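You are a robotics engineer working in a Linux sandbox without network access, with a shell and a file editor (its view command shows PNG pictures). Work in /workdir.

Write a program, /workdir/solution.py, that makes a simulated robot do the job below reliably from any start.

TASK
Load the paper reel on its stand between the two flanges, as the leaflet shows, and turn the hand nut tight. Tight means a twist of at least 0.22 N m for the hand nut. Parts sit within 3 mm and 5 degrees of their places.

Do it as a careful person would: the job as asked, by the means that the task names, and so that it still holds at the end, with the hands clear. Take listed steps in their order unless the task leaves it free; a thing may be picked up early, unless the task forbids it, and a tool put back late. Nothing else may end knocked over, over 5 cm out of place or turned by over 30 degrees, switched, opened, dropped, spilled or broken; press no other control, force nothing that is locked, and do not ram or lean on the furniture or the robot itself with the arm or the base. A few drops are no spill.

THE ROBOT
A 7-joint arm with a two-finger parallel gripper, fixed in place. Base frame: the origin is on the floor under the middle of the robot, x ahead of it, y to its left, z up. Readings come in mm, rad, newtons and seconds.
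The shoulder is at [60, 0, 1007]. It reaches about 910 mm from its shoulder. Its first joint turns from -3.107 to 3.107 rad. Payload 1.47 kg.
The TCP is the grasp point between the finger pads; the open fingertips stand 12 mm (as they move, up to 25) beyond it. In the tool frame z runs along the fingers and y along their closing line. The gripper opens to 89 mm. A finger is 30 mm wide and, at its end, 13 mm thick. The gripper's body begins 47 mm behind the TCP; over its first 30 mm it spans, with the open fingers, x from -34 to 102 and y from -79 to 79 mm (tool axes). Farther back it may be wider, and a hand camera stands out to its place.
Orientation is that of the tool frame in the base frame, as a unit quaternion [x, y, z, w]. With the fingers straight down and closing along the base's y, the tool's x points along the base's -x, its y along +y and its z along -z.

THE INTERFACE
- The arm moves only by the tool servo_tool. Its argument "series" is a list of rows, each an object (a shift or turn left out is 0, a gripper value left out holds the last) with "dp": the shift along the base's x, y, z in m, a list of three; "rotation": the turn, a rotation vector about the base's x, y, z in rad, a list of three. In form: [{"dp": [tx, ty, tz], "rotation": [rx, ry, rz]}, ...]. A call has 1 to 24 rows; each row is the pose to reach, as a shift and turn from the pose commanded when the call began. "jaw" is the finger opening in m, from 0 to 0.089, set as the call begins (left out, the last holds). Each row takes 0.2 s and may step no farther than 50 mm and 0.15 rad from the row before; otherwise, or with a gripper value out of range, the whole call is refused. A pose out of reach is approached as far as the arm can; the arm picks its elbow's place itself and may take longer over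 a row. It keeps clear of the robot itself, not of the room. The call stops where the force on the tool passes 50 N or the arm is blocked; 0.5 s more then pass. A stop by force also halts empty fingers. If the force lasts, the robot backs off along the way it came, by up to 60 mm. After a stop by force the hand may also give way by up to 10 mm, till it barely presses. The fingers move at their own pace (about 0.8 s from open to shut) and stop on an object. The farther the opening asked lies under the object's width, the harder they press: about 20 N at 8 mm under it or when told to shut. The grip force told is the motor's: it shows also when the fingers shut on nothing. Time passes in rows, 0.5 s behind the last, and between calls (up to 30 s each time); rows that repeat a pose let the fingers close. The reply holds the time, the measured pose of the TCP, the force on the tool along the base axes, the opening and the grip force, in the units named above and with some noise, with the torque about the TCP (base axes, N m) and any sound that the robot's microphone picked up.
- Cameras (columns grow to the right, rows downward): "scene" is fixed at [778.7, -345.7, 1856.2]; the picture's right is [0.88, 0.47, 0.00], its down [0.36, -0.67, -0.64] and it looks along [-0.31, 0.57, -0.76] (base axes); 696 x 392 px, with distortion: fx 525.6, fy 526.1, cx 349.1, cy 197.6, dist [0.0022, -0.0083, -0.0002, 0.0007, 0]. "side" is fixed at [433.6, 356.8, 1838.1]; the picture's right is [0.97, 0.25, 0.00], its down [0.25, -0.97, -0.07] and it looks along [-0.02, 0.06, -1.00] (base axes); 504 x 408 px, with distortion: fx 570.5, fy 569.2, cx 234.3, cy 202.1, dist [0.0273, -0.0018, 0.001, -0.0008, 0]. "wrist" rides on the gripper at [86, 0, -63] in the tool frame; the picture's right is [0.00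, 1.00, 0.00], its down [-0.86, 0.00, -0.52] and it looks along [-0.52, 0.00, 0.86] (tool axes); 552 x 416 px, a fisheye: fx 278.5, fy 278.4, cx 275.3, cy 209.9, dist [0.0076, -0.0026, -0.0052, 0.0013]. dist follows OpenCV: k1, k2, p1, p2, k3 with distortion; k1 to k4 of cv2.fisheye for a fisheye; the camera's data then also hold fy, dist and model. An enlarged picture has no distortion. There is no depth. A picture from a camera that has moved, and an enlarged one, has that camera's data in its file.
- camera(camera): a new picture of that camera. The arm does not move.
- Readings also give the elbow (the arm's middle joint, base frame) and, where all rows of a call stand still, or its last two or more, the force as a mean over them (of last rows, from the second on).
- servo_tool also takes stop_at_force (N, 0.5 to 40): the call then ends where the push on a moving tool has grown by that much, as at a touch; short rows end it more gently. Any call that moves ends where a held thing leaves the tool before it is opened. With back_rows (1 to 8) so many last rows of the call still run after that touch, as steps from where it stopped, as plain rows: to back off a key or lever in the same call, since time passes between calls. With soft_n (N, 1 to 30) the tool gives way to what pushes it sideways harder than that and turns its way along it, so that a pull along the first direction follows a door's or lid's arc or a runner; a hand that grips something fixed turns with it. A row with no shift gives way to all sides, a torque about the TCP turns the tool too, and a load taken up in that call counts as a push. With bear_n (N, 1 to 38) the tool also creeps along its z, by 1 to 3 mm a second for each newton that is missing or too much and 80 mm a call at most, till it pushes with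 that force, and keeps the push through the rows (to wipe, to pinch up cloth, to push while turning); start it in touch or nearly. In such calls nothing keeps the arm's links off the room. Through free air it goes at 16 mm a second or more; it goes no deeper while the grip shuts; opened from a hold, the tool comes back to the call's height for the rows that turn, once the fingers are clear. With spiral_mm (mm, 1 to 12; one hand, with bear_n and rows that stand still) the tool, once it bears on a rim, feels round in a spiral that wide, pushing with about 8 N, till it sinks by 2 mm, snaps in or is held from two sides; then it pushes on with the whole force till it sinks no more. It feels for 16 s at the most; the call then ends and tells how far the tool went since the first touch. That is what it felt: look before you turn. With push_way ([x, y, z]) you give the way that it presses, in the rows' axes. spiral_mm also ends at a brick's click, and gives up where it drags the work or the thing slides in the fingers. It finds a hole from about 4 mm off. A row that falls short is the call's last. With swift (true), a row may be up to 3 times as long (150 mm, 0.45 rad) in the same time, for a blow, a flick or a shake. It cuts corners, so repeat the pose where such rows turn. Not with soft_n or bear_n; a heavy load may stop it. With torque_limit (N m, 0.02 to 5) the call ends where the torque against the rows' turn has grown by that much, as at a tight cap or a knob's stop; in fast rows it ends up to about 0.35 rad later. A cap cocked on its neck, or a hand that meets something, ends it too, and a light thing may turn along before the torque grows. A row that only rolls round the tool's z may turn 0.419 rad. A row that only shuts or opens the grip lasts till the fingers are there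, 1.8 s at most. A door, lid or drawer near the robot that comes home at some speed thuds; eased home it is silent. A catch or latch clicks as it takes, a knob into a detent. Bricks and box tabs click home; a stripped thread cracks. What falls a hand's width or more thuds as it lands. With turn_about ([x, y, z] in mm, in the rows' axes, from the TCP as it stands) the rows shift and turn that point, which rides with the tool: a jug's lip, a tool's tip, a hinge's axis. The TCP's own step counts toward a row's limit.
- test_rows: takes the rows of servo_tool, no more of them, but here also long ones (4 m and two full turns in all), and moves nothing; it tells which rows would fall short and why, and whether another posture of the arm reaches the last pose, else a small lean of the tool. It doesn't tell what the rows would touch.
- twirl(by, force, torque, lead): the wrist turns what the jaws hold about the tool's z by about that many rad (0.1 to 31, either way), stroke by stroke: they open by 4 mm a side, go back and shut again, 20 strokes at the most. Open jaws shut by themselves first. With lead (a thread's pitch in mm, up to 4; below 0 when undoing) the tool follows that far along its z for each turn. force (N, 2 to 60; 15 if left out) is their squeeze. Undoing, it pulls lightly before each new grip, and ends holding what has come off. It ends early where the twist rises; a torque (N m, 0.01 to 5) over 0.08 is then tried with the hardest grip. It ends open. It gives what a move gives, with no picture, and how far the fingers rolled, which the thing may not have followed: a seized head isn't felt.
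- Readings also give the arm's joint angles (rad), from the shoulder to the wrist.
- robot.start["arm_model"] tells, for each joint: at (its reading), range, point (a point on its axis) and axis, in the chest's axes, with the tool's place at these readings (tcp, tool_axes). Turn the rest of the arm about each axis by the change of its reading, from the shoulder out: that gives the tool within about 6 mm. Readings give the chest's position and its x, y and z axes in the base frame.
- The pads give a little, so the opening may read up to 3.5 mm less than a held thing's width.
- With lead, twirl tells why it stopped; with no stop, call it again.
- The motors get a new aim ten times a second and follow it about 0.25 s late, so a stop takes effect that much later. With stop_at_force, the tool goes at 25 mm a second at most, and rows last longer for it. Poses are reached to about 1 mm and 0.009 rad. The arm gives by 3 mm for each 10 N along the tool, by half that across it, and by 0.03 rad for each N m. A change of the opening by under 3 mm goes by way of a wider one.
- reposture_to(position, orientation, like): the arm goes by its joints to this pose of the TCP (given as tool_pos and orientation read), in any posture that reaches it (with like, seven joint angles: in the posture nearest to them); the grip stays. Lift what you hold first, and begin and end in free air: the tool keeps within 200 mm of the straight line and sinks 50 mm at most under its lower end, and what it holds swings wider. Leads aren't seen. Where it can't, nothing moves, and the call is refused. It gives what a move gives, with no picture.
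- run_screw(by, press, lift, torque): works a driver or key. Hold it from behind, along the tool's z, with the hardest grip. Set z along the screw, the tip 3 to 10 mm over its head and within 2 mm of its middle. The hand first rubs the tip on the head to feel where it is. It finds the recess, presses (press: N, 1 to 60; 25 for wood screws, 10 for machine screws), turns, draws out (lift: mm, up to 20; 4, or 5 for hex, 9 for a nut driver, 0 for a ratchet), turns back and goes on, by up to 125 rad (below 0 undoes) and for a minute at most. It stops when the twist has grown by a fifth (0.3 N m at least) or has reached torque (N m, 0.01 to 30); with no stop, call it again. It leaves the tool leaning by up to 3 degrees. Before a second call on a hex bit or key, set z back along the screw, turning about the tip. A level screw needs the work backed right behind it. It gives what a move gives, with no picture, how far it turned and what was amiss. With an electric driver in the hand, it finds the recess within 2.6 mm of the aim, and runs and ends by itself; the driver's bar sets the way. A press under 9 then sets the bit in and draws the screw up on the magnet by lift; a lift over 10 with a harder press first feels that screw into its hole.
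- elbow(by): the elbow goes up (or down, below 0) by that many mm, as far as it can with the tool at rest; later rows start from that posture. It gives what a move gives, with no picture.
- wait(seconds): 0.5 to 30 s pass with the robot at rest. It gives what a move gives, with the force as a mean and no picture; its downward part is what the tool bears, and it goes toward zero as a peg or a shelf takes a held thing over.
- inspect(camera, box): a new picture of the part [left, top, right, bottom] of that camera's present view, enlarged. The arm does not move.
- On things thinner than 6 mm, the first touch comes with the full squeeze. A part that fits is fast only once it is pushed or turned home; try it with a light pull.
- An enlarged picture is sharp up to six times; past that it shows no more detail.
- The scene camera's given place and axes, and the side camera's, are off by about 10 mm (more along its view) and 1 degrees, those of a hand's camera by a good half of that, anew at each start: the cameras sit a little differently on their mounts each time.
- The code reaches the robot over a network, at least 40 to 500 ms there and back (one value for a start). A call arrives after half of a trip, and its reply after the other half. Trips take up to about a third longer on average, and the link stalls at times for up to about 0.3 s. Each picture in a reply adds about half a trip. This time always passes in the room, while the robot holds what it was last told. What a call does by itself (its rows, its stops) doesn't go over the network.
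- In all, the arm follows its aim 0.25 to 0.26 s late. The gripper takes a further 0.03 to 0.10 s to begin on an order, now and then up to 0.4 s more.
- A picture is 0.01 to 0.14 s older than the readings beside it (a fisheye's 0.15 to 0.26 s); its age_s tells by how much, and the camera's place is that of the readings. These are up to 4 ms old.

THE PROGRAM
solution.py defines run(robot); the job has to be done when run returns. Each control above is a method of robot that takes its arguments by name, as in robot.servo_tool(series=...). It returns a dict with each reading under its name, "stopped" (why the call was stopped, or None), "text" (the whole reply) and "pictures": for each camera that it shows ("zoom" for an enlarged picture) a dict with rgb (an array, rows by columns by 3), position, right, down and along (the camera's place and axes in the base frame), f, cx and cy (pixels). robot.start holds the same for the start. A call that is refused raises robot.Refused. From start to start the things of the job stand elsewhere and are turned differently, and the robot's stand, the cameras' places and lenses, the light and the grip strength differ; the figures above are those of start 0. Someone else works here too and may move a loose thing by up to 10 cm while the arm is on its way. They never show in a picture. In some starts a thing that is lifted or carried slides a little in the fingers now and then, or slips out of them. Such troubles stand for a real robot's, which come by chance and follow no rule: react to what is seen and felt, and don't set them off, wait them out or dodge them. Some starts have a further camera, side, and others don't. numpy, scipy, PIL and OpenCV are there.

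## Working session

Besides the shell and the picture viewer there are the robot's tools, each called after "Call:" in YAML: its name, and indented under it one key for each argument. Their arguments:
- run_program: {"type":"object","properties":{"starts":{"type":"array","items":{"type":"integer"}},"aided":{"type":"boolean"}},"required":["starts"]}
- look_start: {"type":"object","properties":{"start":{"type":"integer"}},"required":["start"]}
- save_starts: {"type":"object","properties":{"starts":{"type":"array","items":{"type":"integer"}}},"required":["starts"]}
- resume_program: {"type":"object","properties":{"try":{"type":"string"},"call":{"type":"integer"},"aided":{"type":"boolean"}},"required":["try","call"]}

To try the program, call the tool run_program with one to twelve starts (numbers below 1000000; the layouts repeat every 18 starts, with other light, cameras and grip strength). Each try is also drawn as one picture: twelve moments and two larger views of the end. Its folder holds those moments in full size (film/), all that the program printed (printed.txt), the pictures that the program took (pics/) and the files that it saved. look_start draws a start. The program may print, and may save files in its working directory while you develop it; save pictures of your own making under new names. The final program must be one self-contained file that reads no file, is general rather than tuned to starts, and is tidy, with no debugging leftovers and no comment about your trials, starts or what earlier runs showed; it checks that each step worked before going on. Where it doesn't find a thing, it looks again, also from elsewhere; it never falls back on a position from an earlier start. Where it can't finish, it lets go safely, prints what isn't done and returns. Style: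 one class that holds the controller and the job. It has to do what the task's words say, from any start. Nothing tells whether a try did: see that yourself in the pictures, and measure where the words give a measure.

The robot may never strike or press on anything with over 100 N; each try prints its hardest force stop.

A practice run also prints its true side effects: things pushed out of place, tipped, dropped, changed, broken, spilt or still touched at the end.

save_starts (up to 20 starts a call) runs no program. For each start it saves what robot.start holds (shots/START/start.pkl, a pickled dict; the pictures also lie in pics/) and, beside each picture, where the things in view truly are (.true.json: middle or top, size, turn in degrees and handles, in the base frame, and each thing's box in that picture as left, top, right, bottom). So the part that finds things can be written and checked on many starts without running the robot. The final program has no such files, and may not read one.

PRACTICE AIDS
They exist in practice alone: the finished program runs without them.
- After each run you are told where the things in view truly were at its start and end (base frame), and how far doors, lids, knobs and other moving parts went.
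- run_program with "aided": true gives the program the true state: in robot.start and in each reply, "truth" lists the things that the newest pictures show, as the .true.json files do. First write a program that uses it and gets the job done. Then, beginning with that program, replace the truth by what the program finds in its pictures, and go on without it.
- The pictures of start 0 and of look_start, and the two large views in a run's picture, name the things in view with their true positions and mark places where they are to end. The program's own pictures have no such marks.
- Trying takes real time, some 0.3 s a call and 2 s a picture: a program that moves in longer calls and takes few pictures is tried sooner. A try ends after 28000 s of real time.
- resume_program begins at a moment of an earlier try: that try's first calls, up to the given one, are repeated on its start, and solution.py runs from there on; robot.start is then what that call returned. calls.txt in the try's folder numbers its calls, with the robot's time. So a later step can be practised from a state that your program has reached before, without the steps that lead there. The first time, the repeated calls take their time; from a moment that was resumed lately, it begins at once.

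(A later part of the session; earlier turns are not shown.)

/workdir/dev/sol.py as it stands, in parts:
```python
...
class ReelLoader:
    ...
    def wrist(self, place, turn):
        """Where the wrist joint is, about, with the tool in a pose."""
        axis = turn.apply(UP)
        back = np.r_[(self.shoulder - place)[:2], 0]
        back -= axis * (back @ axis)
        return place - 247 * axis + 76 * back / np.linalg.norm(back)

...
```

```bash
cd /workdir/runs; for s in 325 335 336; do echo "=== $s"; n=$(grep -n "INJECT lower" 031_start$s/log.txt | head -1 | cut -d: -f1); sed -n "$((n)),$((n+34))p" 031_start$s/log.txt | grep -v -E "^  \[|sweep|untwist" | cut -c1-130; done
```

```text
=== 325
   INJECT lower flange [224. 514. 939.] [-197.   93.   43.]
      heard thud call 209
Mishap: lower flange dropped.
       [218.9 511.3 944.1] [0.1, -0.4, 0.1] 62.6 None
   measure lower flange [ -0.75   0.37 -28.73] [ 0. -0.] 0.21
   match [194.2 523.4 753.4] [0.   0.01 1.  ] 2.46 
pick lower flange [194.3 523.7 777.4] tilt 0.73 twist 0.6 side 0
   measure lower flange [-1.67 -0.96 -0.04] [-0.003 -0.001] 0.92
   measure lower flange [ 0.11 -0.08 -0.11] [-0.002 -0.001] 0.94
   cone -0.17 50.2 [0.5 0.6 4.8]
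   cone -0.06 50.5 [-0.2 -0.2  4.8]
   measure lower flange [0.04 1.24 4.96] [-0.003 -0.002] 0.94
pick lower flange [192.7 523.9 782.3] tilt 0.73 twist -0.6 side 0
   measure lower flange [-0.19 -0.05 -0.16] [-0.003  0.002] 0.91
   measure lower flange [-0.15 -0.19 -0.31] [-0.003  0.001] 0.92
   cone -0.17 49.8 [ 0.4 -1.2  0.5]
   cone -0.06 49.1 [-0.2  1.   0.7]
   cone 0.06 49.7 [-0.5  0.1  0.7]
   cone 0.17 50.8 [0.6 0.8 0.3]
   cone -0.06 49.1 [-0.2  0.2  0.5]
   grip 49.1 24.6 [-0.4  0.4  0.5] [0.1, -0.9, 3.3]
   lifted 49.1 [0.2, -0.6, -1.5]
set down lower flange [208. 454. 782.]
   measure lower flange [1.39 1.91 0.25] [-0.  0.] 0.94
   released [-0.2, -0.3, -0.4]
   match [563.1 237.8 764.3] [-0.04  0.01  1.  ] 2.64 
=== 335
   INJECT lower flange [225. 457. 961.] [-55.  36.  65.]
      heard thud call 256
Mishap: lower flange dropped.
       [217.3 452.8 966.2] [0.5, 0.6, 0.2] 62.6 None
   measure lower flange [ -1.99   0.93 -23.78] [-0.  0.] 0.19
   match [ 71.5 512.8 764.7] [0.03 0.03 1.  ] 3.03 
pick lower flange [ 72.3 513.5 788.6] tilt 0.73 twist 0.6 side 0
   measure lower flange [-1.23 -1.1  -9.63] [ 0.065 -0.044] 0.75
pick lower flange [ 71.  512.4 779. ] tilt 0.73 twist 0.6 side 0
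   measure lower flange [ 0.08 -0.17 -0.27] [ 0.067 -0.055] 0.76
   measure lower flange [-0.12  0.77  0.87] [ 0.072 -0.055] 0.76
   measure lower flange [ 0.3   1.94 -1.02] [ 0.067 -0.05 ] 0.78
pick lower flange [ 71.3 515.  778.6] tilt 0.73 twist -0.8 side 0
   measure lower flange [-0.73 -0.74 -0.76] [ 0.084 -0.063] 0.7
   measure lower flange [0.2  0.23 0.81] [ 0.075 -0.05 ] 0.71
   measure lower flange [-1.44  3.04 -0.89] [ 0.088 -0.054] 0.69
pick lower flange [ 69.3 517.5 777.7] tilt 0.73 twist -1.2 side 0
   measure lower flange [ 0.06 -0.53  0.3 ] [ 0.081 -0.066] 0.71
   measure lower flange [-0.07  0.47  1.6 ] [ 0.012 -0.077] 0.7
   measure lower flange [-1.18  2.21 -0.72] [-0.037 -0.077] 0.76
Mishap: the lower flange could not be gripped.
       [ 63.1 515.  850.8] [0.0, -0.4, -0.4] 63.8 None
   measure lower flange [-8.75  7.34 11.09] [-0. -0.] 0.13
=== 336
   INJECT lower flange [468. 187. 958.] [-77. 188.  62.]
      heard thud call 157
Mishap: lower flange dropped.
       [465.7 182.5 963.6] [0.7, -0.3, -0.3] 62.8 None
   measure lower flange [-2.21  6.5  -2.6 ] [-0. -0.] 0.12
   match [ 501.8 -174.4  763.8] [-0.01 -0.02  1.  ] 2.46 
Mishap: the lower flange could not be gripped.
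       [ 615.6   95.2 1081.2] [-0.1, -0.5, -0.2] 88.7 None
   measure lower flange [1.92 9.26 7.91] [0. 0.] 0.12
   match [ 500.6 -174.9  764.3] [-0.   -0.02  1.  ] 2.44 
Mishap: the lower flange could not be gripped.
       [ 615.8   92.7 1080.3] [1.0, -0.6, -0.9] 88.7 None
   measure lower flange [  1.64   2.39 -11.61] [0. 0.] 0.14
   match [ 502.  -174.3  763.7] [ 0.04 -0.    1.  ] 2.47 
Mishap: the lower flange could not be gripped.
       [ 615.2   95.8 1079.8] [0.4, -0.3, -0.5] 88.7 None
```

```bash
cd /workdir/runs; echo == 329; grep -A12 "set down bush" 031_start329/log.txt | tail -14 | cut -c1-150;  echo == 332; grep -A24 "INJECT brake" 031_start332/log.txt | grep -v "^  \["| cut -c1-150; grep -B3 "cannot get at" 031_start332/log.txt; echo == 337; grep -A10 "INJECT" 031_start337/log.txt | cut -c1-170; grep -A10 -m1 "turn up" 031_start337/log.txt | cut -c1-170;  echo == 334; grep match 031_start334/log.txt | tail -3
```

```text
== 329
--
set down bush [487. 214. 754.]
   released [-0.2, 0.0, 0.9]
   sweep [0.16, 0.16, 0.13, 0.13, 0.13, 0.12, 0.1, 0.08, 0.06, 0.07, 0.1, 0.06, 0.06]
   match [481.7 204.5 744.5] [ 0.01 -0.    1.  ] 0.64 
Mishap: the bush was not found.
       [ 302.7  599.  1082.9] [-0.8, 0.2, 0.6] 88.7 None
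  [173] recover_ t=254.3 q=[0.66, 0.213, 0.581, 1.696, -0.187, 0.73, 0.12]
  [174] load_bush t=257.2 q=[0.66, 0.213, 0.581, 1.696, -0.187, 0.73, 0.12]
  [174] is_seated_bush t=257.2 q=[0.66, 0.213, 0.581, 1.696, -0.187, 0.73, 0.12]
   measure bush [  1.39  -1.27 -14.1 ] [-0.  0.] 0.12
   sweep [0.16, 0.16, 0.13, 0.13, 0.12, 0.11, 0.1, 0.09, 0.05, 0.07, 0.1, 0.07, 0.06]
   match [481.9 204.  744.5] [ 0.01 -0.01  1.  ] 0.66 
Mishap: the bush was not found.
== 332
   INJECT brake collar [478. 384. 876.] [127. -37. -21.]
      heard thud call 363
Mishap: brake collar dropped.
       [480.3 381.9 888.9] [-0.2, -0.1, -0.1] 54.5 None
   measure brake collar [  1.37  -1.83 -21.13] [0. 0.] 0.77
   measure brake collar [ 1.45 -1.26 -9.55] [ 0. -0.] 0.21
   sweep [0.5, 0.5, 0.24, 0.13, 0.02, 0.02, 0.02, 0.03, 0.04, 0.02, 0.04, 0.03, 0.04]
   match [434.2 348.3 750. ] [-0.01 -0.23  0.97] 1.8 
   measure brake collar [ 0.52 -0.37 -0.  ] [ 0. -0.] 0.82
pick brake collar [434.7 347.9 756.4] tilt 0.5 twist 1.6 side 0
   untwist [2.56, -0.721, -1.747, 1.859, -0.232, 1.155, -1.487]
   untwisted [0.29, 0.244, 0.276, 1.841, 0.443, 1.22, -1.972] None
   measure brake collar [-0.68  0.38 -0.  ] [ 0. -0.] 0.5
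   measure brake collar [0.13 0.26 0.  ] [-0.  0.] 0.22
Mishap: the brake collar is no longer where it was seen.
       [436.1 346.3 789.1] [0.1, -0.4, -0.1] 56.2 None
   untwist [0.206, -0.527, 0.649, 2.299, 0.515, 0.775, -0.372]
   untwisted [0.927, -0.408, 0.038, 2.321, 0.014, 0.691, -0.005] None
   measure bush [ -0.    -1.34 -10.44] [0. 0.] 0.11
   sweep [0.52, 0.52, 0.57, 0.38, 0.18, 0.08, 0.11, 0.08, 0.07, 0.08, 0.12, 0.08, 0.06]
   match [408.3 396.2 760.7] [-0.18  0.53  0.83] 2.26 
Mishap: the hand cannot get at the bush.
== 337
   INJECT bush [656. 336. 861.] [ 342. -191.  -36.]
      heard thud call 62
Mishap: bush dropped.
       [650.3 336.9 876.1] [-0.1, 0.0, -0.2] 51.4 None
  [62] recover_ t=74.6 q=[1.162, 0.646, -0.681, 1.834, -0.447, 0.251, 1.189]
  [66] load_bush t=80.6 q=[1.168, 0.503, -0.667, 1.798, -0.44, 0.398, 1.098]
  [66] is_seated_bush t=80.6 q=[1.168, 0.503, -0.667, 1.798, -0.44, 0.398, 1.098]
   measure bush [  1.89  -1.28 -16.37] [ 0. -0.] 0.11
   sweep [0.56, 0.53, 0.33, 0.16, 0.06, 0.12, 0.13, 0.11, 0.06, 0.07, 0.06, 0.09, 0.1]
   match [649.6 338.5 755.9] [ 0.25  0.97 -0.03] 4.27 
turn up bush [650. 338. 756.] [ 0.25  0.97 -0.03] twist 0.2 tilt 0.3 goal 0.85 3
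turn up bush [650. 338. 756.] [ 0.25  0.97 -0.03] twist 0.2 tilt 0.3 goal 0.85 3
Mishap: the arm did not get there (out of reach).
       [642.1 344.8 950.1] [-16.8, 4.2, 3.1] 53.8 None
  [95] recover_ t=122.9 q=[1.0, 0.564, -0.604, 1.532, 0.452, 0.833, -0.45]
  [96] load_bush t=124.7 q=[1.0, 0.564, -0.604, 1.531, 0.45, 0.833, -0.45]
  [96] is_seated_bush t=124.7 q=[1.0, 0.564, -0.604, 1.531, 0.45, 0.833, -0.45]
Mishap: the arm did not get there (out of reach).
       [213.4 506.3 966.5] [-0.6, -0.5, 0.1] 89.1 None
  [97] recover_ t=128.7 q=[1.578, -0.007, -0.298, 2.159, -0.017, 0.668, 0.166]
  [98] load_bush t=130.0 q=[1.578, -0.007, -0.298, 2.159, -0.016, 0.668, 0.166]
  [98] is_seated_bush t=130.0 q=[1.578, -0.007, -0.298, 2.159, -0.016, 0.668, 0.166]
== 334
   match [277.4 502.5 901.9] [-0.09  0.68  0.73] 2.24 
   match [277.6 502.6 901.8] [-0.07  0.69  0.72] 2.17 
   match [277.6 502.4 901.5] [-0.08  0.68  0.72] 2.16 
```

```bash
cd /workdir/runs; awk '$1>=92 && $1<=97' 031_start337/trace.txt | cut -c1-160; ls 031_start337/film; python3 - <<'EOF'
import cv2, numpy as np, glob
a=cv2.imread('031_start337/film.png')
fs=sorted(glob.glob('031_start337/pics/*wrist.png'))[-5:]
top=np.hstack([cv2.resize(cv2.imread(f),(400,300)) for f in (fs[0],fs[1],fs[3],fs[4])])
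fs=sorted(glob.glob('031_start329/pics/*.png'))[-10:]
mid=np.hstack([cv2.resize(cv2.imread(f),(320,240)) for f in fs[0::2]])
low=np.hstack([cv2.resize(cv2.imread(f),(320,240)) for f in fs[1::2]])
m=cv2.imread('031_start337/map.png')
x=np.hstack([a[600:1000,:640],cv2.resize(m,(400,400)),cv2.resize(a[400:600,:560],(560,400))])
cv2.imwrite('/tmp/s.png',np.vstack([x,top,mid,low]))
EOF
```

```text
94 servo_tool t=118.8 p=[261.4, 630.0, 1082.2] F=[-0.8, -0.7, -0.5] w=53.8 g=0.1 q=[1.597, 0.25, -0.382, 1.628, 0.143, 0.742, -0.082]   jaw=0.054
95 servo_tool t=122.9 p=[642.1, 344.8, 950.1] F=[-16.8, 4.2, 3.1] w=53.8 g=0.1 q=[1.0, 0.564, -0.604, 1.532, 0.452, 0.833, -0.45]   
96 servo_tool t=124.7 p=[642.1, 344.6, 950.0] F=[-16.6, 3.6, 4.0] w=89.1 g=0.1 q=[1.0, 0.564, -0.604, 1.531, 0.45, 0.833, -0.45]   jaw=0.089
97 servo_tool t=128.7 p=[213.4, 506.3, 966.5] F=[-0.6, -0.5, 0.1] w=89.1 g=0.0 q=[1.578, -0.007, -0.298, 2.159, -0.017, 0.668, 0.166]   
00_0s.png
01_14s.png
02_34s.png
03_52s.png
04_70s.png
05_87s.png
06_106s.png
07_130s.png
08_161s.png
09_190s.png
10_226s.png
11_265s.png
```

View /tmp/s.png

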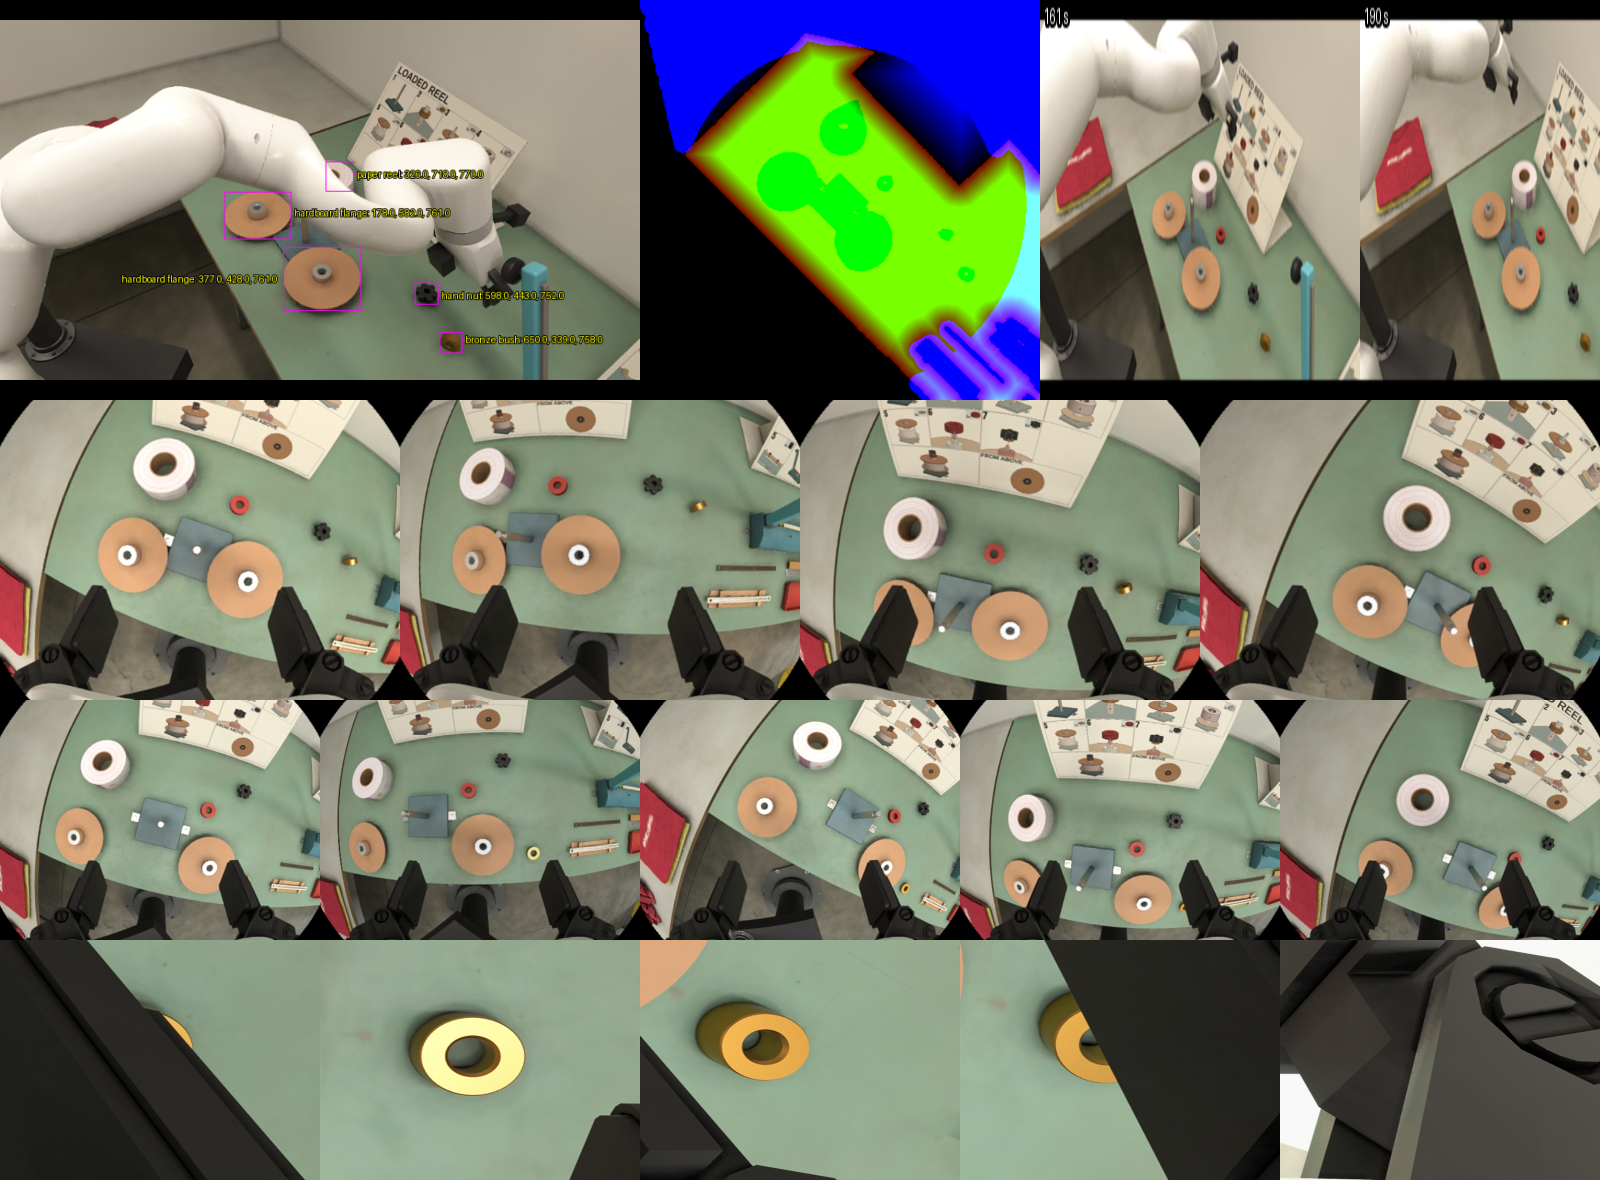

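```bash
cd /workdir; wc -l dev/sol.py; sed -n 1,420p dev/sol.py
```

```text
1123 dev/sol.py
"""Loads the paper reel on its stand between the two flanges and turns the hand nut tight.

The leaflet's order, from the bottom up: bush, flange (cone up), reel, flange (cone down),
brake collar, hand nut. Lengths are in mm, angles in rad, places in the base frame.
"""
from contextlib import suppress
from itertools import product
from types import SimpleNamespace as Record

import cv2
import numpy as np
from scipy.optimize import least_squares
from scipy.spatial.transform import Rotation

UP = np.array([0.0, 0.0, 1.0])
CAMERA = np.array([86.0, 0.0, -63.0])  # nominal place of the wrist camera in the tool frame
CELL = 3.0                             # size of a cell of the bench map
PLATE, SPINDLE = 12.0, 156.5           # top of the stand's plate and spindle over the bench
ZONE = 450.0                           # unknown things farther than this from the spindle count as tall
SNUG, TIGHT = 0.3, 0.38                # N m for the hand nut; the job asks for 0.22
TILTS = (0.35, 0.2, 0.5, 0.0, 0.62, 0.73)  # the hand's tilts for shifting a part on the bench
BACK, FORTH = -0.6, 0.85               # how far the hand can tilt close over the bench

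# Colours are (middle, spread) of log red/green, log blue/green and log brightness,
# each relative to the bench.
GREEN = ((0.0, 0.0, -0.1), (0.09, 0.09, 0.7))
BLUE = ((-0.03, 0.19, -0.17), (0.1, 0.1, 0.4))
TAN = ((0.39, -0.11, 0.1), (0.17, 0.13, 0.45))
BRONZE = ((0.4, -0.55, -0.25), (0.22, 0.3, 0.6))
GLINT = ((0.2, -0.25, 0.35), (0.2, 0.25, 0.4))
BRASS = ((0.37, -0.8, -0.55), (0.2, 0.35, 0.8))
WHITE = ((0.17, 0.17, 0.5), (0.13, 0.13, 0.35))
RED = ((1.0, 0.04, -0.35), (0.5, 0.25, 0.6))
BLACK = ((0.15, 0.12, -0.85), (0.16, 0.16, 0.55))
DARK = ((0.12, 0.1, -1.5), (0.18, 0.18, 0.6))

# colours: of the upper face, which is a ring with the radii 'face'; shades: of the other sides
# body: radius and thickness of the coloured disc; solids: cylinders as (radius, height)
# edges: circles as (radius, depth under the top), a hole's radius below 0
# seat: height of the foot over the bench when loaded; gap: how far above it the hand must stop
# width, level, side: what the pads hold, how high over the foot and how far from the axis
# tilts: the hand's tilts that can thread the part, the best one first
PARTS = (
    dict(name="bush", radius=19, height=14, colours=(BRONZE, GLINT), face=(11, 17), shades=(BRASS,),
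         body=(19, 14), solids=((19, 14),), edges=((18.5, 0), (-10, 0)),
         seat=12, gap=0, width=38, level=1.5, side=0, tilts=(0.73,)),
    dict(name="lower flange", radius=82, height=42, colours=(TAN,), face=(35, 78), shades=(),
         body=(82, 4), solids=((82, 20), (26, 42)), edges=((82, 22), (20.6, 0), (-10, 0)),
         seat=26, gap=0, width=50, level=20, side=0, tilts=(0.73,)),
    dict(name="reel", radius=64, height=60, colours=(WHITE,), face=(33, 60), shades=(),
         body=(64, 60), solids=((64, 60),), edges=((64, 0), (-28.9, 0)),
         seat=46, gap=16, width=43, level=33, side=42.5, tilts=(0.35, 0.5, 0.2, 0.0)),
    dict(name="upper flange", radius=82, height=42, colours=(TAN,), face=(35, 78), shades=(),
         body=(82, 4), solids=((82, 26), (20, 42)), edges=((82, 16), (20.1, 0), (-10, 0)),
         seat=84, gap=0, width=40, level=28.5, side=0, tilts=(0.5, 0.35, 0.62, 0.2, 0.73, 0.0)),
    dict(name="brake collar", radius=21, height=16, colours=(RED,), face=(11, 19), shades=(),
         body=(21, 16), solids=((21, 16),), edges=((20.5, 0), (-10, 0)),
         seat=126, gap=0, width=42, level=1.5, side=0, tilts=(0.0, 0.2, 0.35, 0.5, 0.62, 0.73)),
    dict(name="hand nut", radius=23, height=24, colours=(BLACK,), face=(7, 17), shades=(DARK, BRASS),
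         body=(21.5, 16), solids=((23, 24),), edges=((15.5, 0), (-6.6, 0)),
         seat=142, gap=9.5, width=44, level=2.5, side=0, tilts=(0.35, 0.2, 0.5, 0.62, 0.73, 0.0)),
)
STAND = Record(colours=(BLUE,), face=(15, 70), radius=85)
TIP = Record(edges=((5.0, 0),), radius=5)
RIM = Record(edges=((82.0, 0),), radius=82)


class ReelLoader:
    """The controller and the job. A step that fails raises RuntimeError and is tried anew."""

    def __init__(self, robot):
        self.robot = robot
        self.reading = robot.start
        self.shoulder = np.array(robot.start["chest position"]) + robot.start["arm_model"]["point"][0]
        self.bench = 740.0
        self.spindle = None
        self.parts = [Record(**part, top=None, axis=UP, missed=False, astray=False, loaded=False) for part in PARTS]
        self.bush, self.lower, self.reel, self.upper, self.collar, self.nut = self.parts
        self.held = None
        self.lens = robot.start["pictures"]["wrist"]
        self.lens_turn = self.turn.inv() * self.picture_turn(self.lens)
        self.mount = np.r_[self.lens_turn.inv().apply(CAMERA), 0, 0, 0]
        self.set_map(self.shoulder, 950)

    # ------------------------------------------------------------------ moving

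    @property
    def place(self):
        return np.array(self.reading["tool_pos"], float)

    @property
    def turn(self):
        return Rotation.from_quat(self.reading["orientation"])

    @property
    def opening(self):
        return self.reading["gripper_width"]

    @staticmethod
    def unit(vectors):
        return vectors / np.linalg.norm(vectors, axis=-1, keepdims=True)

    @staticmethod
    def tipped(axis):
        """The least turn that takes the vertical to an axis."""
        return Rotation.from_quat([-axis[1], axis[0], 0, np.linalg.norm(axis) + axis[2]])

    def heading(self, point):
        return np.arctan2(*(point - self.shoulder)[1::-1])

    def attitude(self, point, twist=0.0, tilt=0.0):
        """Fingers down with the camera on the far side, then tilted outward and twisted."""
        return Rotation.from_euler("ZY", [self.heading(point) + np.pi + twist, np.pi + tilt])

    def twist(self, point, turn):
        closing = turn.apply([0, 1, 0])
        return (np.arctan2(closing[1], closing[0]) - self.heading(point) + 1.5 * np.pi) % (2 * np.pi) - np.pi

    def servo(self, rows, **options):
        self.reading = self.robot.servo_tool(series=rows, **options)
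        stopped = self.reading["stopped"]
        if self.held and (self.opening < self.held.part.width - 11 or "left the tool" in (stopped or "")):
            part, self.held = self.held.part, None
            part.astray = True
            raise RuntimeError(f"the {part.name} slipped out of the fingers")
        return stopped

    def move(self, place, turn=None, pace=30.0):
        """Goes through free air in a straight line, starting and ending gently."""
        shift = place - self.place
        spin = np.zeros(3) if turn is None else (turn * self.turn.inv()).as_rotvec()
        count = int(max(np.linalg.norm(shift), 335 * np.linalg.norm(spin)) / pace) + 1
        if count > 23:
            self.move(self.place + shift / 2, Rotation.from_rotvec(spin / 2) * self.turn, pace)
            return self.move(place, turn, pace)
        shares = [*(1 - np.cos(np.linspace(0, np.pi, count + 1)[1:])) / 2, 1]
        stopped = self.servo([dict(dp=list(shift * s / 1000), rotation=list(spin * s)) for s in shares])
        if stopped or np.linalg.norm(place - self.place) > 8:
            raise RuntimeError(f"the arm did not get there ({stopped or 'out of reach'})")

    def settle(self, place, turn=None, pace=30.0):
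        """Moves, then trims what is left."""
        self.move(place, turn, pace)
        if np.linalg.norm(place - self.place) > 1.3:
            self.move(place)

    def feel(self, place, force, pace=5.0):
        """Goes slowly toward a place; tells whether it touched something on the way."""
        shift = place - self.place
        count = min(24, int(np.linalg.norm(shift) / pace) + 1)
        rows = [dict(dp=list(shift * row / count / 1000)) for row in range(1, count + 1)]
        return bool(self.servo(rows, stop_at_force=force))

    def lower_to(self, height, force=6):
        """Goes down until something stops it. The hand gives way at each touch, which frees what binds."""
        for _ in range(15):
            before = self.place[2]
            touched = self.feel(np.r_[self.place[:2], height], force)
            if not touched or before - self.place[2] < 1.5 or self.place[2] - height < 4:
                break

    def jaw(self, opening, shift=(0, 0, 0), rows=4):
        self.servo([dict(dp=list(np.array(shift) / 1000))] * rows, jaw=min(opening, 89) / 1000)

    def travel(self, place, turn):
        """Goes up, across above the spindle's tip, and down."""
        pace = 20.0 if self.held else 30.0
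        under = self.place[2] - self.held_top()[2] + self.held.part.height if self.held else 30
        level = self.bench + SPINDLE + 22 + max(under, 26)
        if self.place[2] < level - 3:
            self.move(np.r_[self.place[:2], level], pace=pace)
            if self.held and self.held.sound:
                self.check_hold()
        over = np.r_[place[:2], max(place[2], level)]
        twist = self.twist(place, turn) - self.twist(self.place, self.turn)
        if abs(twist) > 2:
            middle = (self.place + over) / 2
            swing = twist / 2 + self.heading(middle) - self.heading(self.place)
            self.move(middle, Rotation.from_rotvec(swing * UP) * self.turn, pace)
        self.move(over, turn, pace)
        if not self.held:
            self.untwist()
        if place[2] < level:
            self.move(place, pace=pace)

    def rise(self):
        """Lifts the empty hand clear of the spindle and opens it wide."""
        self.move(self.place + 30 * UP, pace=8)
        self.move(np.r_[self.place[:2], max(self.place[2], self.bench + SPINDLE + 52)])
        self.jaw(89)

    def aim(self, target, distance, twist=0.0, tilt=0.54):
        """Puts the wrist camera at a distance from a target, looking at it."""
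        turn = self.attitude(target, twist, tilt)
        self.travel(target - distance * (turn * self.lens_turn).apply(UP) - turn.apply(CAMERA), turn)

    def untwist(self):
        """Brings elbow and wrist back to their plain posture if they have swung far from it."""
        joints, heading = self.reading["joint angles"], self.heading(self.place)
        outward, left, _ = (Rotation.from_rotvec(-heading * UP) * self.turn).apply(UP)
        roll = np.arctan2(left, 0.85 - outward)
        if abs(joints[2]) > 1.1 or abs(joints[4] - roll) > 0.5 or joints[5] < 0.1:
            plain = [heading, 0, 0, 2.2, roll, 0.7, -roll - self.twist(self.place, self.turn)]
            print("   untwist", joints)  # DEBUG
            with suppress(self.robot.Refused):
                self.reading = self.robot.reposture_to(position=self.reading["tool_pos"],
                                                       orientation=self.reading["orientation"], like=plain)
            print("   untwisted", self.reading["joint angles"], self.reading["stopped"])  # DEBUG

    def beside(self, point, outward, left):
        heading = self.heading(point)
        return point + Rotation.from_rotvec(heading * UP).apply([outward, left, 0])

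    # ------------------------------------------------------------------ pictures

    @staticmethod
    def picture_turn(picture):
        return Rotation.from_matrix(np.column_stack([picture["right"], picture["down"], picture["along"]]))

    def view(self, picture, tcp=None):
        """A picture with its geometry; the wrist camera's place follows from the TCP's."""
        view = Record(rgb=picture["rgb"], fisheye=picture.get("model") == "fisheye",
                      dist=picture.get("dist"), middle=np.array([picture["cx"], picture["cy"]]),
                      focal=np.array([picture["f"], picture.get("fy", picture["f"])]),
                      base=np.array(picture["position"] if tcp is None else tcp), on_hand=tcp is not None,
                      bench=np.zeros(3, np.float32),
                      told_turn=self.picture_turn(picture))
        return self.mounted(view, np.zeros(6) if tcp is None else self.mount)

    @staticmethod
    def mounted(view, mount):
        """Corrects a view for how the camera really sits on its mount."""
        view.place = view.base + view.told_turn.apply(mount[:3])
        view.axes = (view.told_turn * Rotation.from_rotvec(mount[3:])).as_matrix()
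        return view

    def look(self, camera="wrist"):
        picture = self.robot.camera(camera=camera)["pictures"][camera]
        return self.view(picture, self.place if camera == "wrist" else None)

    def zoom(self, point, radius):
        """An enlarged wrist picture of what lies within a radius of a point."""
        whole = self.view(self.lens, self.place)
        whole.told_turn = self.turn * self.lens_turn
        pixels = self.project(self.mounted(whole, self.mount), self.rings(Record(edges=((radius, 0),)), point))
        size = np.array(whole.rgb.shape[1::-1])
        first = np.clip(pixels.min(0), 0, size - 40)
        box = np.r_[first, np.clip(pixels.max(0), first + 40, size)]
        reply = self.robot.inspect(camera="wrist", box=[int(edge) for edge in box])
        return self.view(reply["pictures"]["zoom"], self.place)

    @staticmethod
    def project(view, points):
        ray = (points - view.place) @ view.axes
        side, depth = ray[..., :2], ray[..., 2:]
        if view.fisheye:
            off = np.linalg.norm(side, axis=-1, keepdims=True) + 1e-9
            angle = np.minimum(np.arctan2(off, depth), 1.4)
            flat = side / off * angle * np.polyval([*view.dist[::-1], 1], angle ** 2)
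        else:
            flat = side / np.maximum(depth, 1.0)
        return view.middle + view.focal * flat

    @staticmethod
    def sample(image, pixels):
        pixels = pixels.astype(np.float32)
        return cv2.remap(image, pixels[..., 0], pixels[..., 1], cv2.INTER_LINEAR,
                         borderMode=cv2.BORDER_REPLICATE)

    # ------------------------------------------------------------------ finding things by colour

    def set_map(self, middle, half):
        steps = np.arange(-half, half, CELL)
        self.grid = middle[:2] + np.dstack(np.meshgrid(steps, steps))
        away = np.linalg.norm(self.grid - self.shoulder[:2], axis=-1)
        self.workspace = (away > 250) & (away < 1000)

    def on_map(self, layer, points):
        cells = np.clip(np.rint((points[..., :2] - self.grid[0, 0]) / CELL).astype(int), 0, len(layer) - 1)
        return layer[cells[..., 1], cells[..., 0]]

    def tints(self, view):
        """A picture's colours as logarithms. Where the open fingers hide things, they match nothing."""
        red, green, blue = cv2.split(np.log(cv2.GaussianBlur(view.rgb, (0, 0), 0.6).astype(np.float32) + 8))
        tints = np.dstack([red - green, blue - green, (red + green + blue) / 3])
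        for side in (-1, 1):
            finger = np.array([(x, side * y, z) for x in (-17, 17) for y, z in ((41, 15), (60, 15), (34, -47), (80, -47))])
            corners = self.project(view, view.base + (view.told_turn * self.lens_turn.inv()).apply(finger))
            if view.on_hand:
                cv2.fillConvexPoly(tints, cv2.convexHull(np.int32(corners)), (99, 99, 99))
        return tints

    def chart(self, view, height):
        """A picture laid out on a level plane, in colours relative to the bench's."""
        pixels = self.project(view, np.dstack([self.grid, np.full(self.workspace.shape, height)]))
        seen = ((pixels > 0) & (pixels < np.array(view.rgb.shape[1::-1]) - 1)).all(-1) & self.workspace
        tints = self.sample(self.tints(view), pixels)
        red, blue, bright = cv2.split(tints)
        bench = seen & (np.abs(red + blue + 0.38) < 0.22) & (np.abs(red - blue) < 0.4) & (bright > 3.9)
        if bench.sum() < 500:
            return np.full_like(tints, 9)
        for _ in range(3):
            view.bench = np.median(tints[bench], 0) if bench.any() else view.bench
            bench = seen & (np.abs(tints - view.bench) < [0.05, 0.05, 0.5]).all(-1)
        return np.where(seen[..., None], tints - view.bench, np.float32(9))

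    @staticmethod
    def likeness(tints, *colours):
        return np.max([np.exp(-0.25 * (((tints - middle) / spread) ** 2).sum(-1) ** 2)
                       for middle, spread in np.float32(colours)], 0)

    @staticmethod
    def band(layer, inner, outer):
        """The mean of a layer over a ring round each cell."""
        half = int(outer / CELL) + 1
        away = CELL * np.hypot(*np.mgrid[-half:half + 1, -half:half + 1])
        kernel = ((away >= inner) & (away <= outer)).astype(np.float32)
        return cv2.filter2D(layer, -1, kernel / kernel.sum(), borderType=cv2.BORDER_CONSTANT)

    def spot(self, view, thing, height):
        """Places where a ring of the thing's size and colour lies on the bench, the best first."""
        tints = self.chart(view, height)
        like = self.likeness(tints, *thing.colours)
        score = self.band(like, *thing.face) - 1.5 * self.band(like, thing.radius + 6, thing.radius + 15)
        ground = self.likeness(tints, GREEN, BLUE)
        score *= np.minimum(1, 3 * self.band(ground, thing.radius + 5, thing.radius + 20))
        places = []
        while len(places) < 3 and score.max() > 0.38:
            place = self.grid[np.unravel_index(score.argmax(), score.shape)]
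            places.append(np.r_[place, height])
            score[np.linalg.norm(self.grid - place, axis=-1) < 1.5 * thing.radius] = 0
        return places

    # ------------------------------------------------------------------ measuring things by their edges

    def rings(self, thing, top, axis=UP):
        angle = np.linspace(0, 2 * np.pi, 72, endpoint=False)
        points = [np.column_stack([abs(radius) * np.cos(angle), radius * np.sin(angle), np.full(72, -depth)])
                  for radius, depth in thing.edges]
        return top + self.tipped(axis).apply(np.vstack(points))

    def outline(self, view, thing, top, axis):
        """The thing's edges in a picture, and the directions that lead off its upper faces."""
        pixels = self.project(view, self.rings(thing, top, axis)).reshape(len(thing.edges), -1, 2)
        along = (np.roll(pixels, -1, 1) - np.roll(pixels, 1, 1)).reshape(-1, 2)
        return pixels.reshape(-1, 2), self.unit(along[:, ::-1] * [-1, 1])

    def search(self, view, logs, thing, guess, reach, rise, axis):
        """The place near a guess where most of the thing's edges lie along edges of the picture."""
        scale = view.focal[0] / np.linalg.norm(guess - view.place)
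        step = max(reach / 18, 1.5 / scale)
        blur = max(1.0, 0.55 * step * scale)
        down, right = np.gradient(cv2.GaussianBlur(logs, (0, 0), blur), axis=(0, 1))
        grain = np.dstack([(right ** 2 - down ** 2).sum(-1), 2 * (right * down).sum(-1)])
        grain /= np.linalg.norm(grain, axis=-1, keepdims=True) + (0.05 / blur) ** 2
        steps = np.arange(-reach, reach + step / 2, step)
        shifts = np.stack(np.meshgrid(steps, steps, 0.0), -1).reshape(-1, 3)
        sight = (view.place - guess) / (view.place - guess)[2]
        finds = []
        for lift in np.linspace(-rise, rise, 1 + 2 * int(np.ceil(rise / 3))):
            middle = guess + lift * sight
            across = self.outline(view, thing, middle, axis)[1]
            wanted = np.column_stack([across[:, 0] ** 2 - across[:, 1] ** 2, 2 * across.prod(1)])
            pixels = self.project(view, self.rings(thing, middle, axis) + shifts[:, None])
            score = (self.sample(grain, pixels) * wanted).sum(-1).mean(-1)
            finds.append((score.max(), middle + shifts[score.argmax()]))
        return max(finds, key=lambda find: find[0])[1], blur

    def fit(self, view, thing, guess, reach, rise=0.0, axis=None):
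        """Fits the thing's circular edges within reach (sideways) and rise (in height) of a guess.

        Gives the middle of its top, its axis, and the share of its edges that were found there.
        The axis stays upright unless a guess is given for it.
        """
        logs = np.log(view.rgb.astype(np.float32) + 12)
        slant = np.zeros(2) if axis is None else axis[:2] / axis[2]
        top, blur = self.search(view, logs, thing, guess, reach, rise, [*slant, 1])
        logs = cv2.GaussianBlur(logs, (0, 0), 0.9)
        pose, expected = np.r_[top, slant], np.r_[guess, slant]
        stiffness = np.r_[0, 0, 0.05 if rise else 100, [1e4 if axis is None else 1] * 2]
        for window in (2 * blur + 3, blur + 3, 3, 2):
            pixels, across = self.outline(view, thing, pose[:3], [*pose[3:], 1])
            offsets = np.arange(-window - 0.75, window + 0.8, 0.25)
            profile = self.sample(logs, pixels[:, None] + offsets[:, None] * across[:, None])
            slope = np.linalg.norm(profile[:, 6:] - profile[:, :-6], axis=-1)
            inner = slope[:, 1:-1]
            peaks = (inner >= slope[:, :-2]) & (inner > slope[:, 2:])
            peaks &= inner > np.maximum(0.05, 0.35 * slope.max(1, keepdims=True))
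            found, edges = peaks.any(1), pixels + offsets[4:-4][peaks.argmax(1), None] * across

            def gaps(trial):
                return ((self.project(view, self.rings(thing, trial[:3], [*trial[3:], 1])) - edges) * across).sum(1)

            def misfit(trial):
                gap = gaps(trial) * found * 4 / window
                return np.r_[np.sign(gap) * np.sqrt(np.log1p(gap ** 2)), (trial - expected) * stiffness]

            pose = least_squares(misfit, pose, x_scale=[1, 1, 1, 0.02, 0.02], max_nfev=12).x
        return Record(top=pose[:3], axis=self.unit(np.r_[pose[3:], 1]), share=np.mean(found & (np.abs(gaps(pose)) < 1)))

    def measure(self, thing, guess, reach, rise=0.0, axis=None, share=0.55):
        """Fits the thing in a new enlarged picture; None if it is not there."""
        found = self.fit(self.zoom(guess, thing.radius + reach + 4), thing, guess, reach, rise, axis)
        print("   measure", getattr(thing, "name", ""), (found.top - guess).round(2), found.axis[:2].round(3), round(found.share, 2))  # DEBUG
        return found if found.share >= share else None

    # ------------------------------------------------------------------ getting to know the bench

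    def overhead(self, middle):
        """Yields wrist pictures from above a place, then from other places round it."""
        for outward, left in ((0, 0), (-60, -140), (-60, 140), (110, -100), (110, 100)):
            self.aim(self.beside(np.r_[middle[:2], self.bench], outward, left), 440)
            yield self.look()

    def glances(self):
        """Yields the room camera's picture, then wrist pictures from all round the robot's front."""
        yield self.look("scene")
        ahead = self.heading(self.place)
        for swing in (0, 0.6, 1.2, 0.6, 0, -0.6, -1.2):
            bearing = np.array([np.cos(ahead + swing), np.sin(ahead + swing), 0])
```

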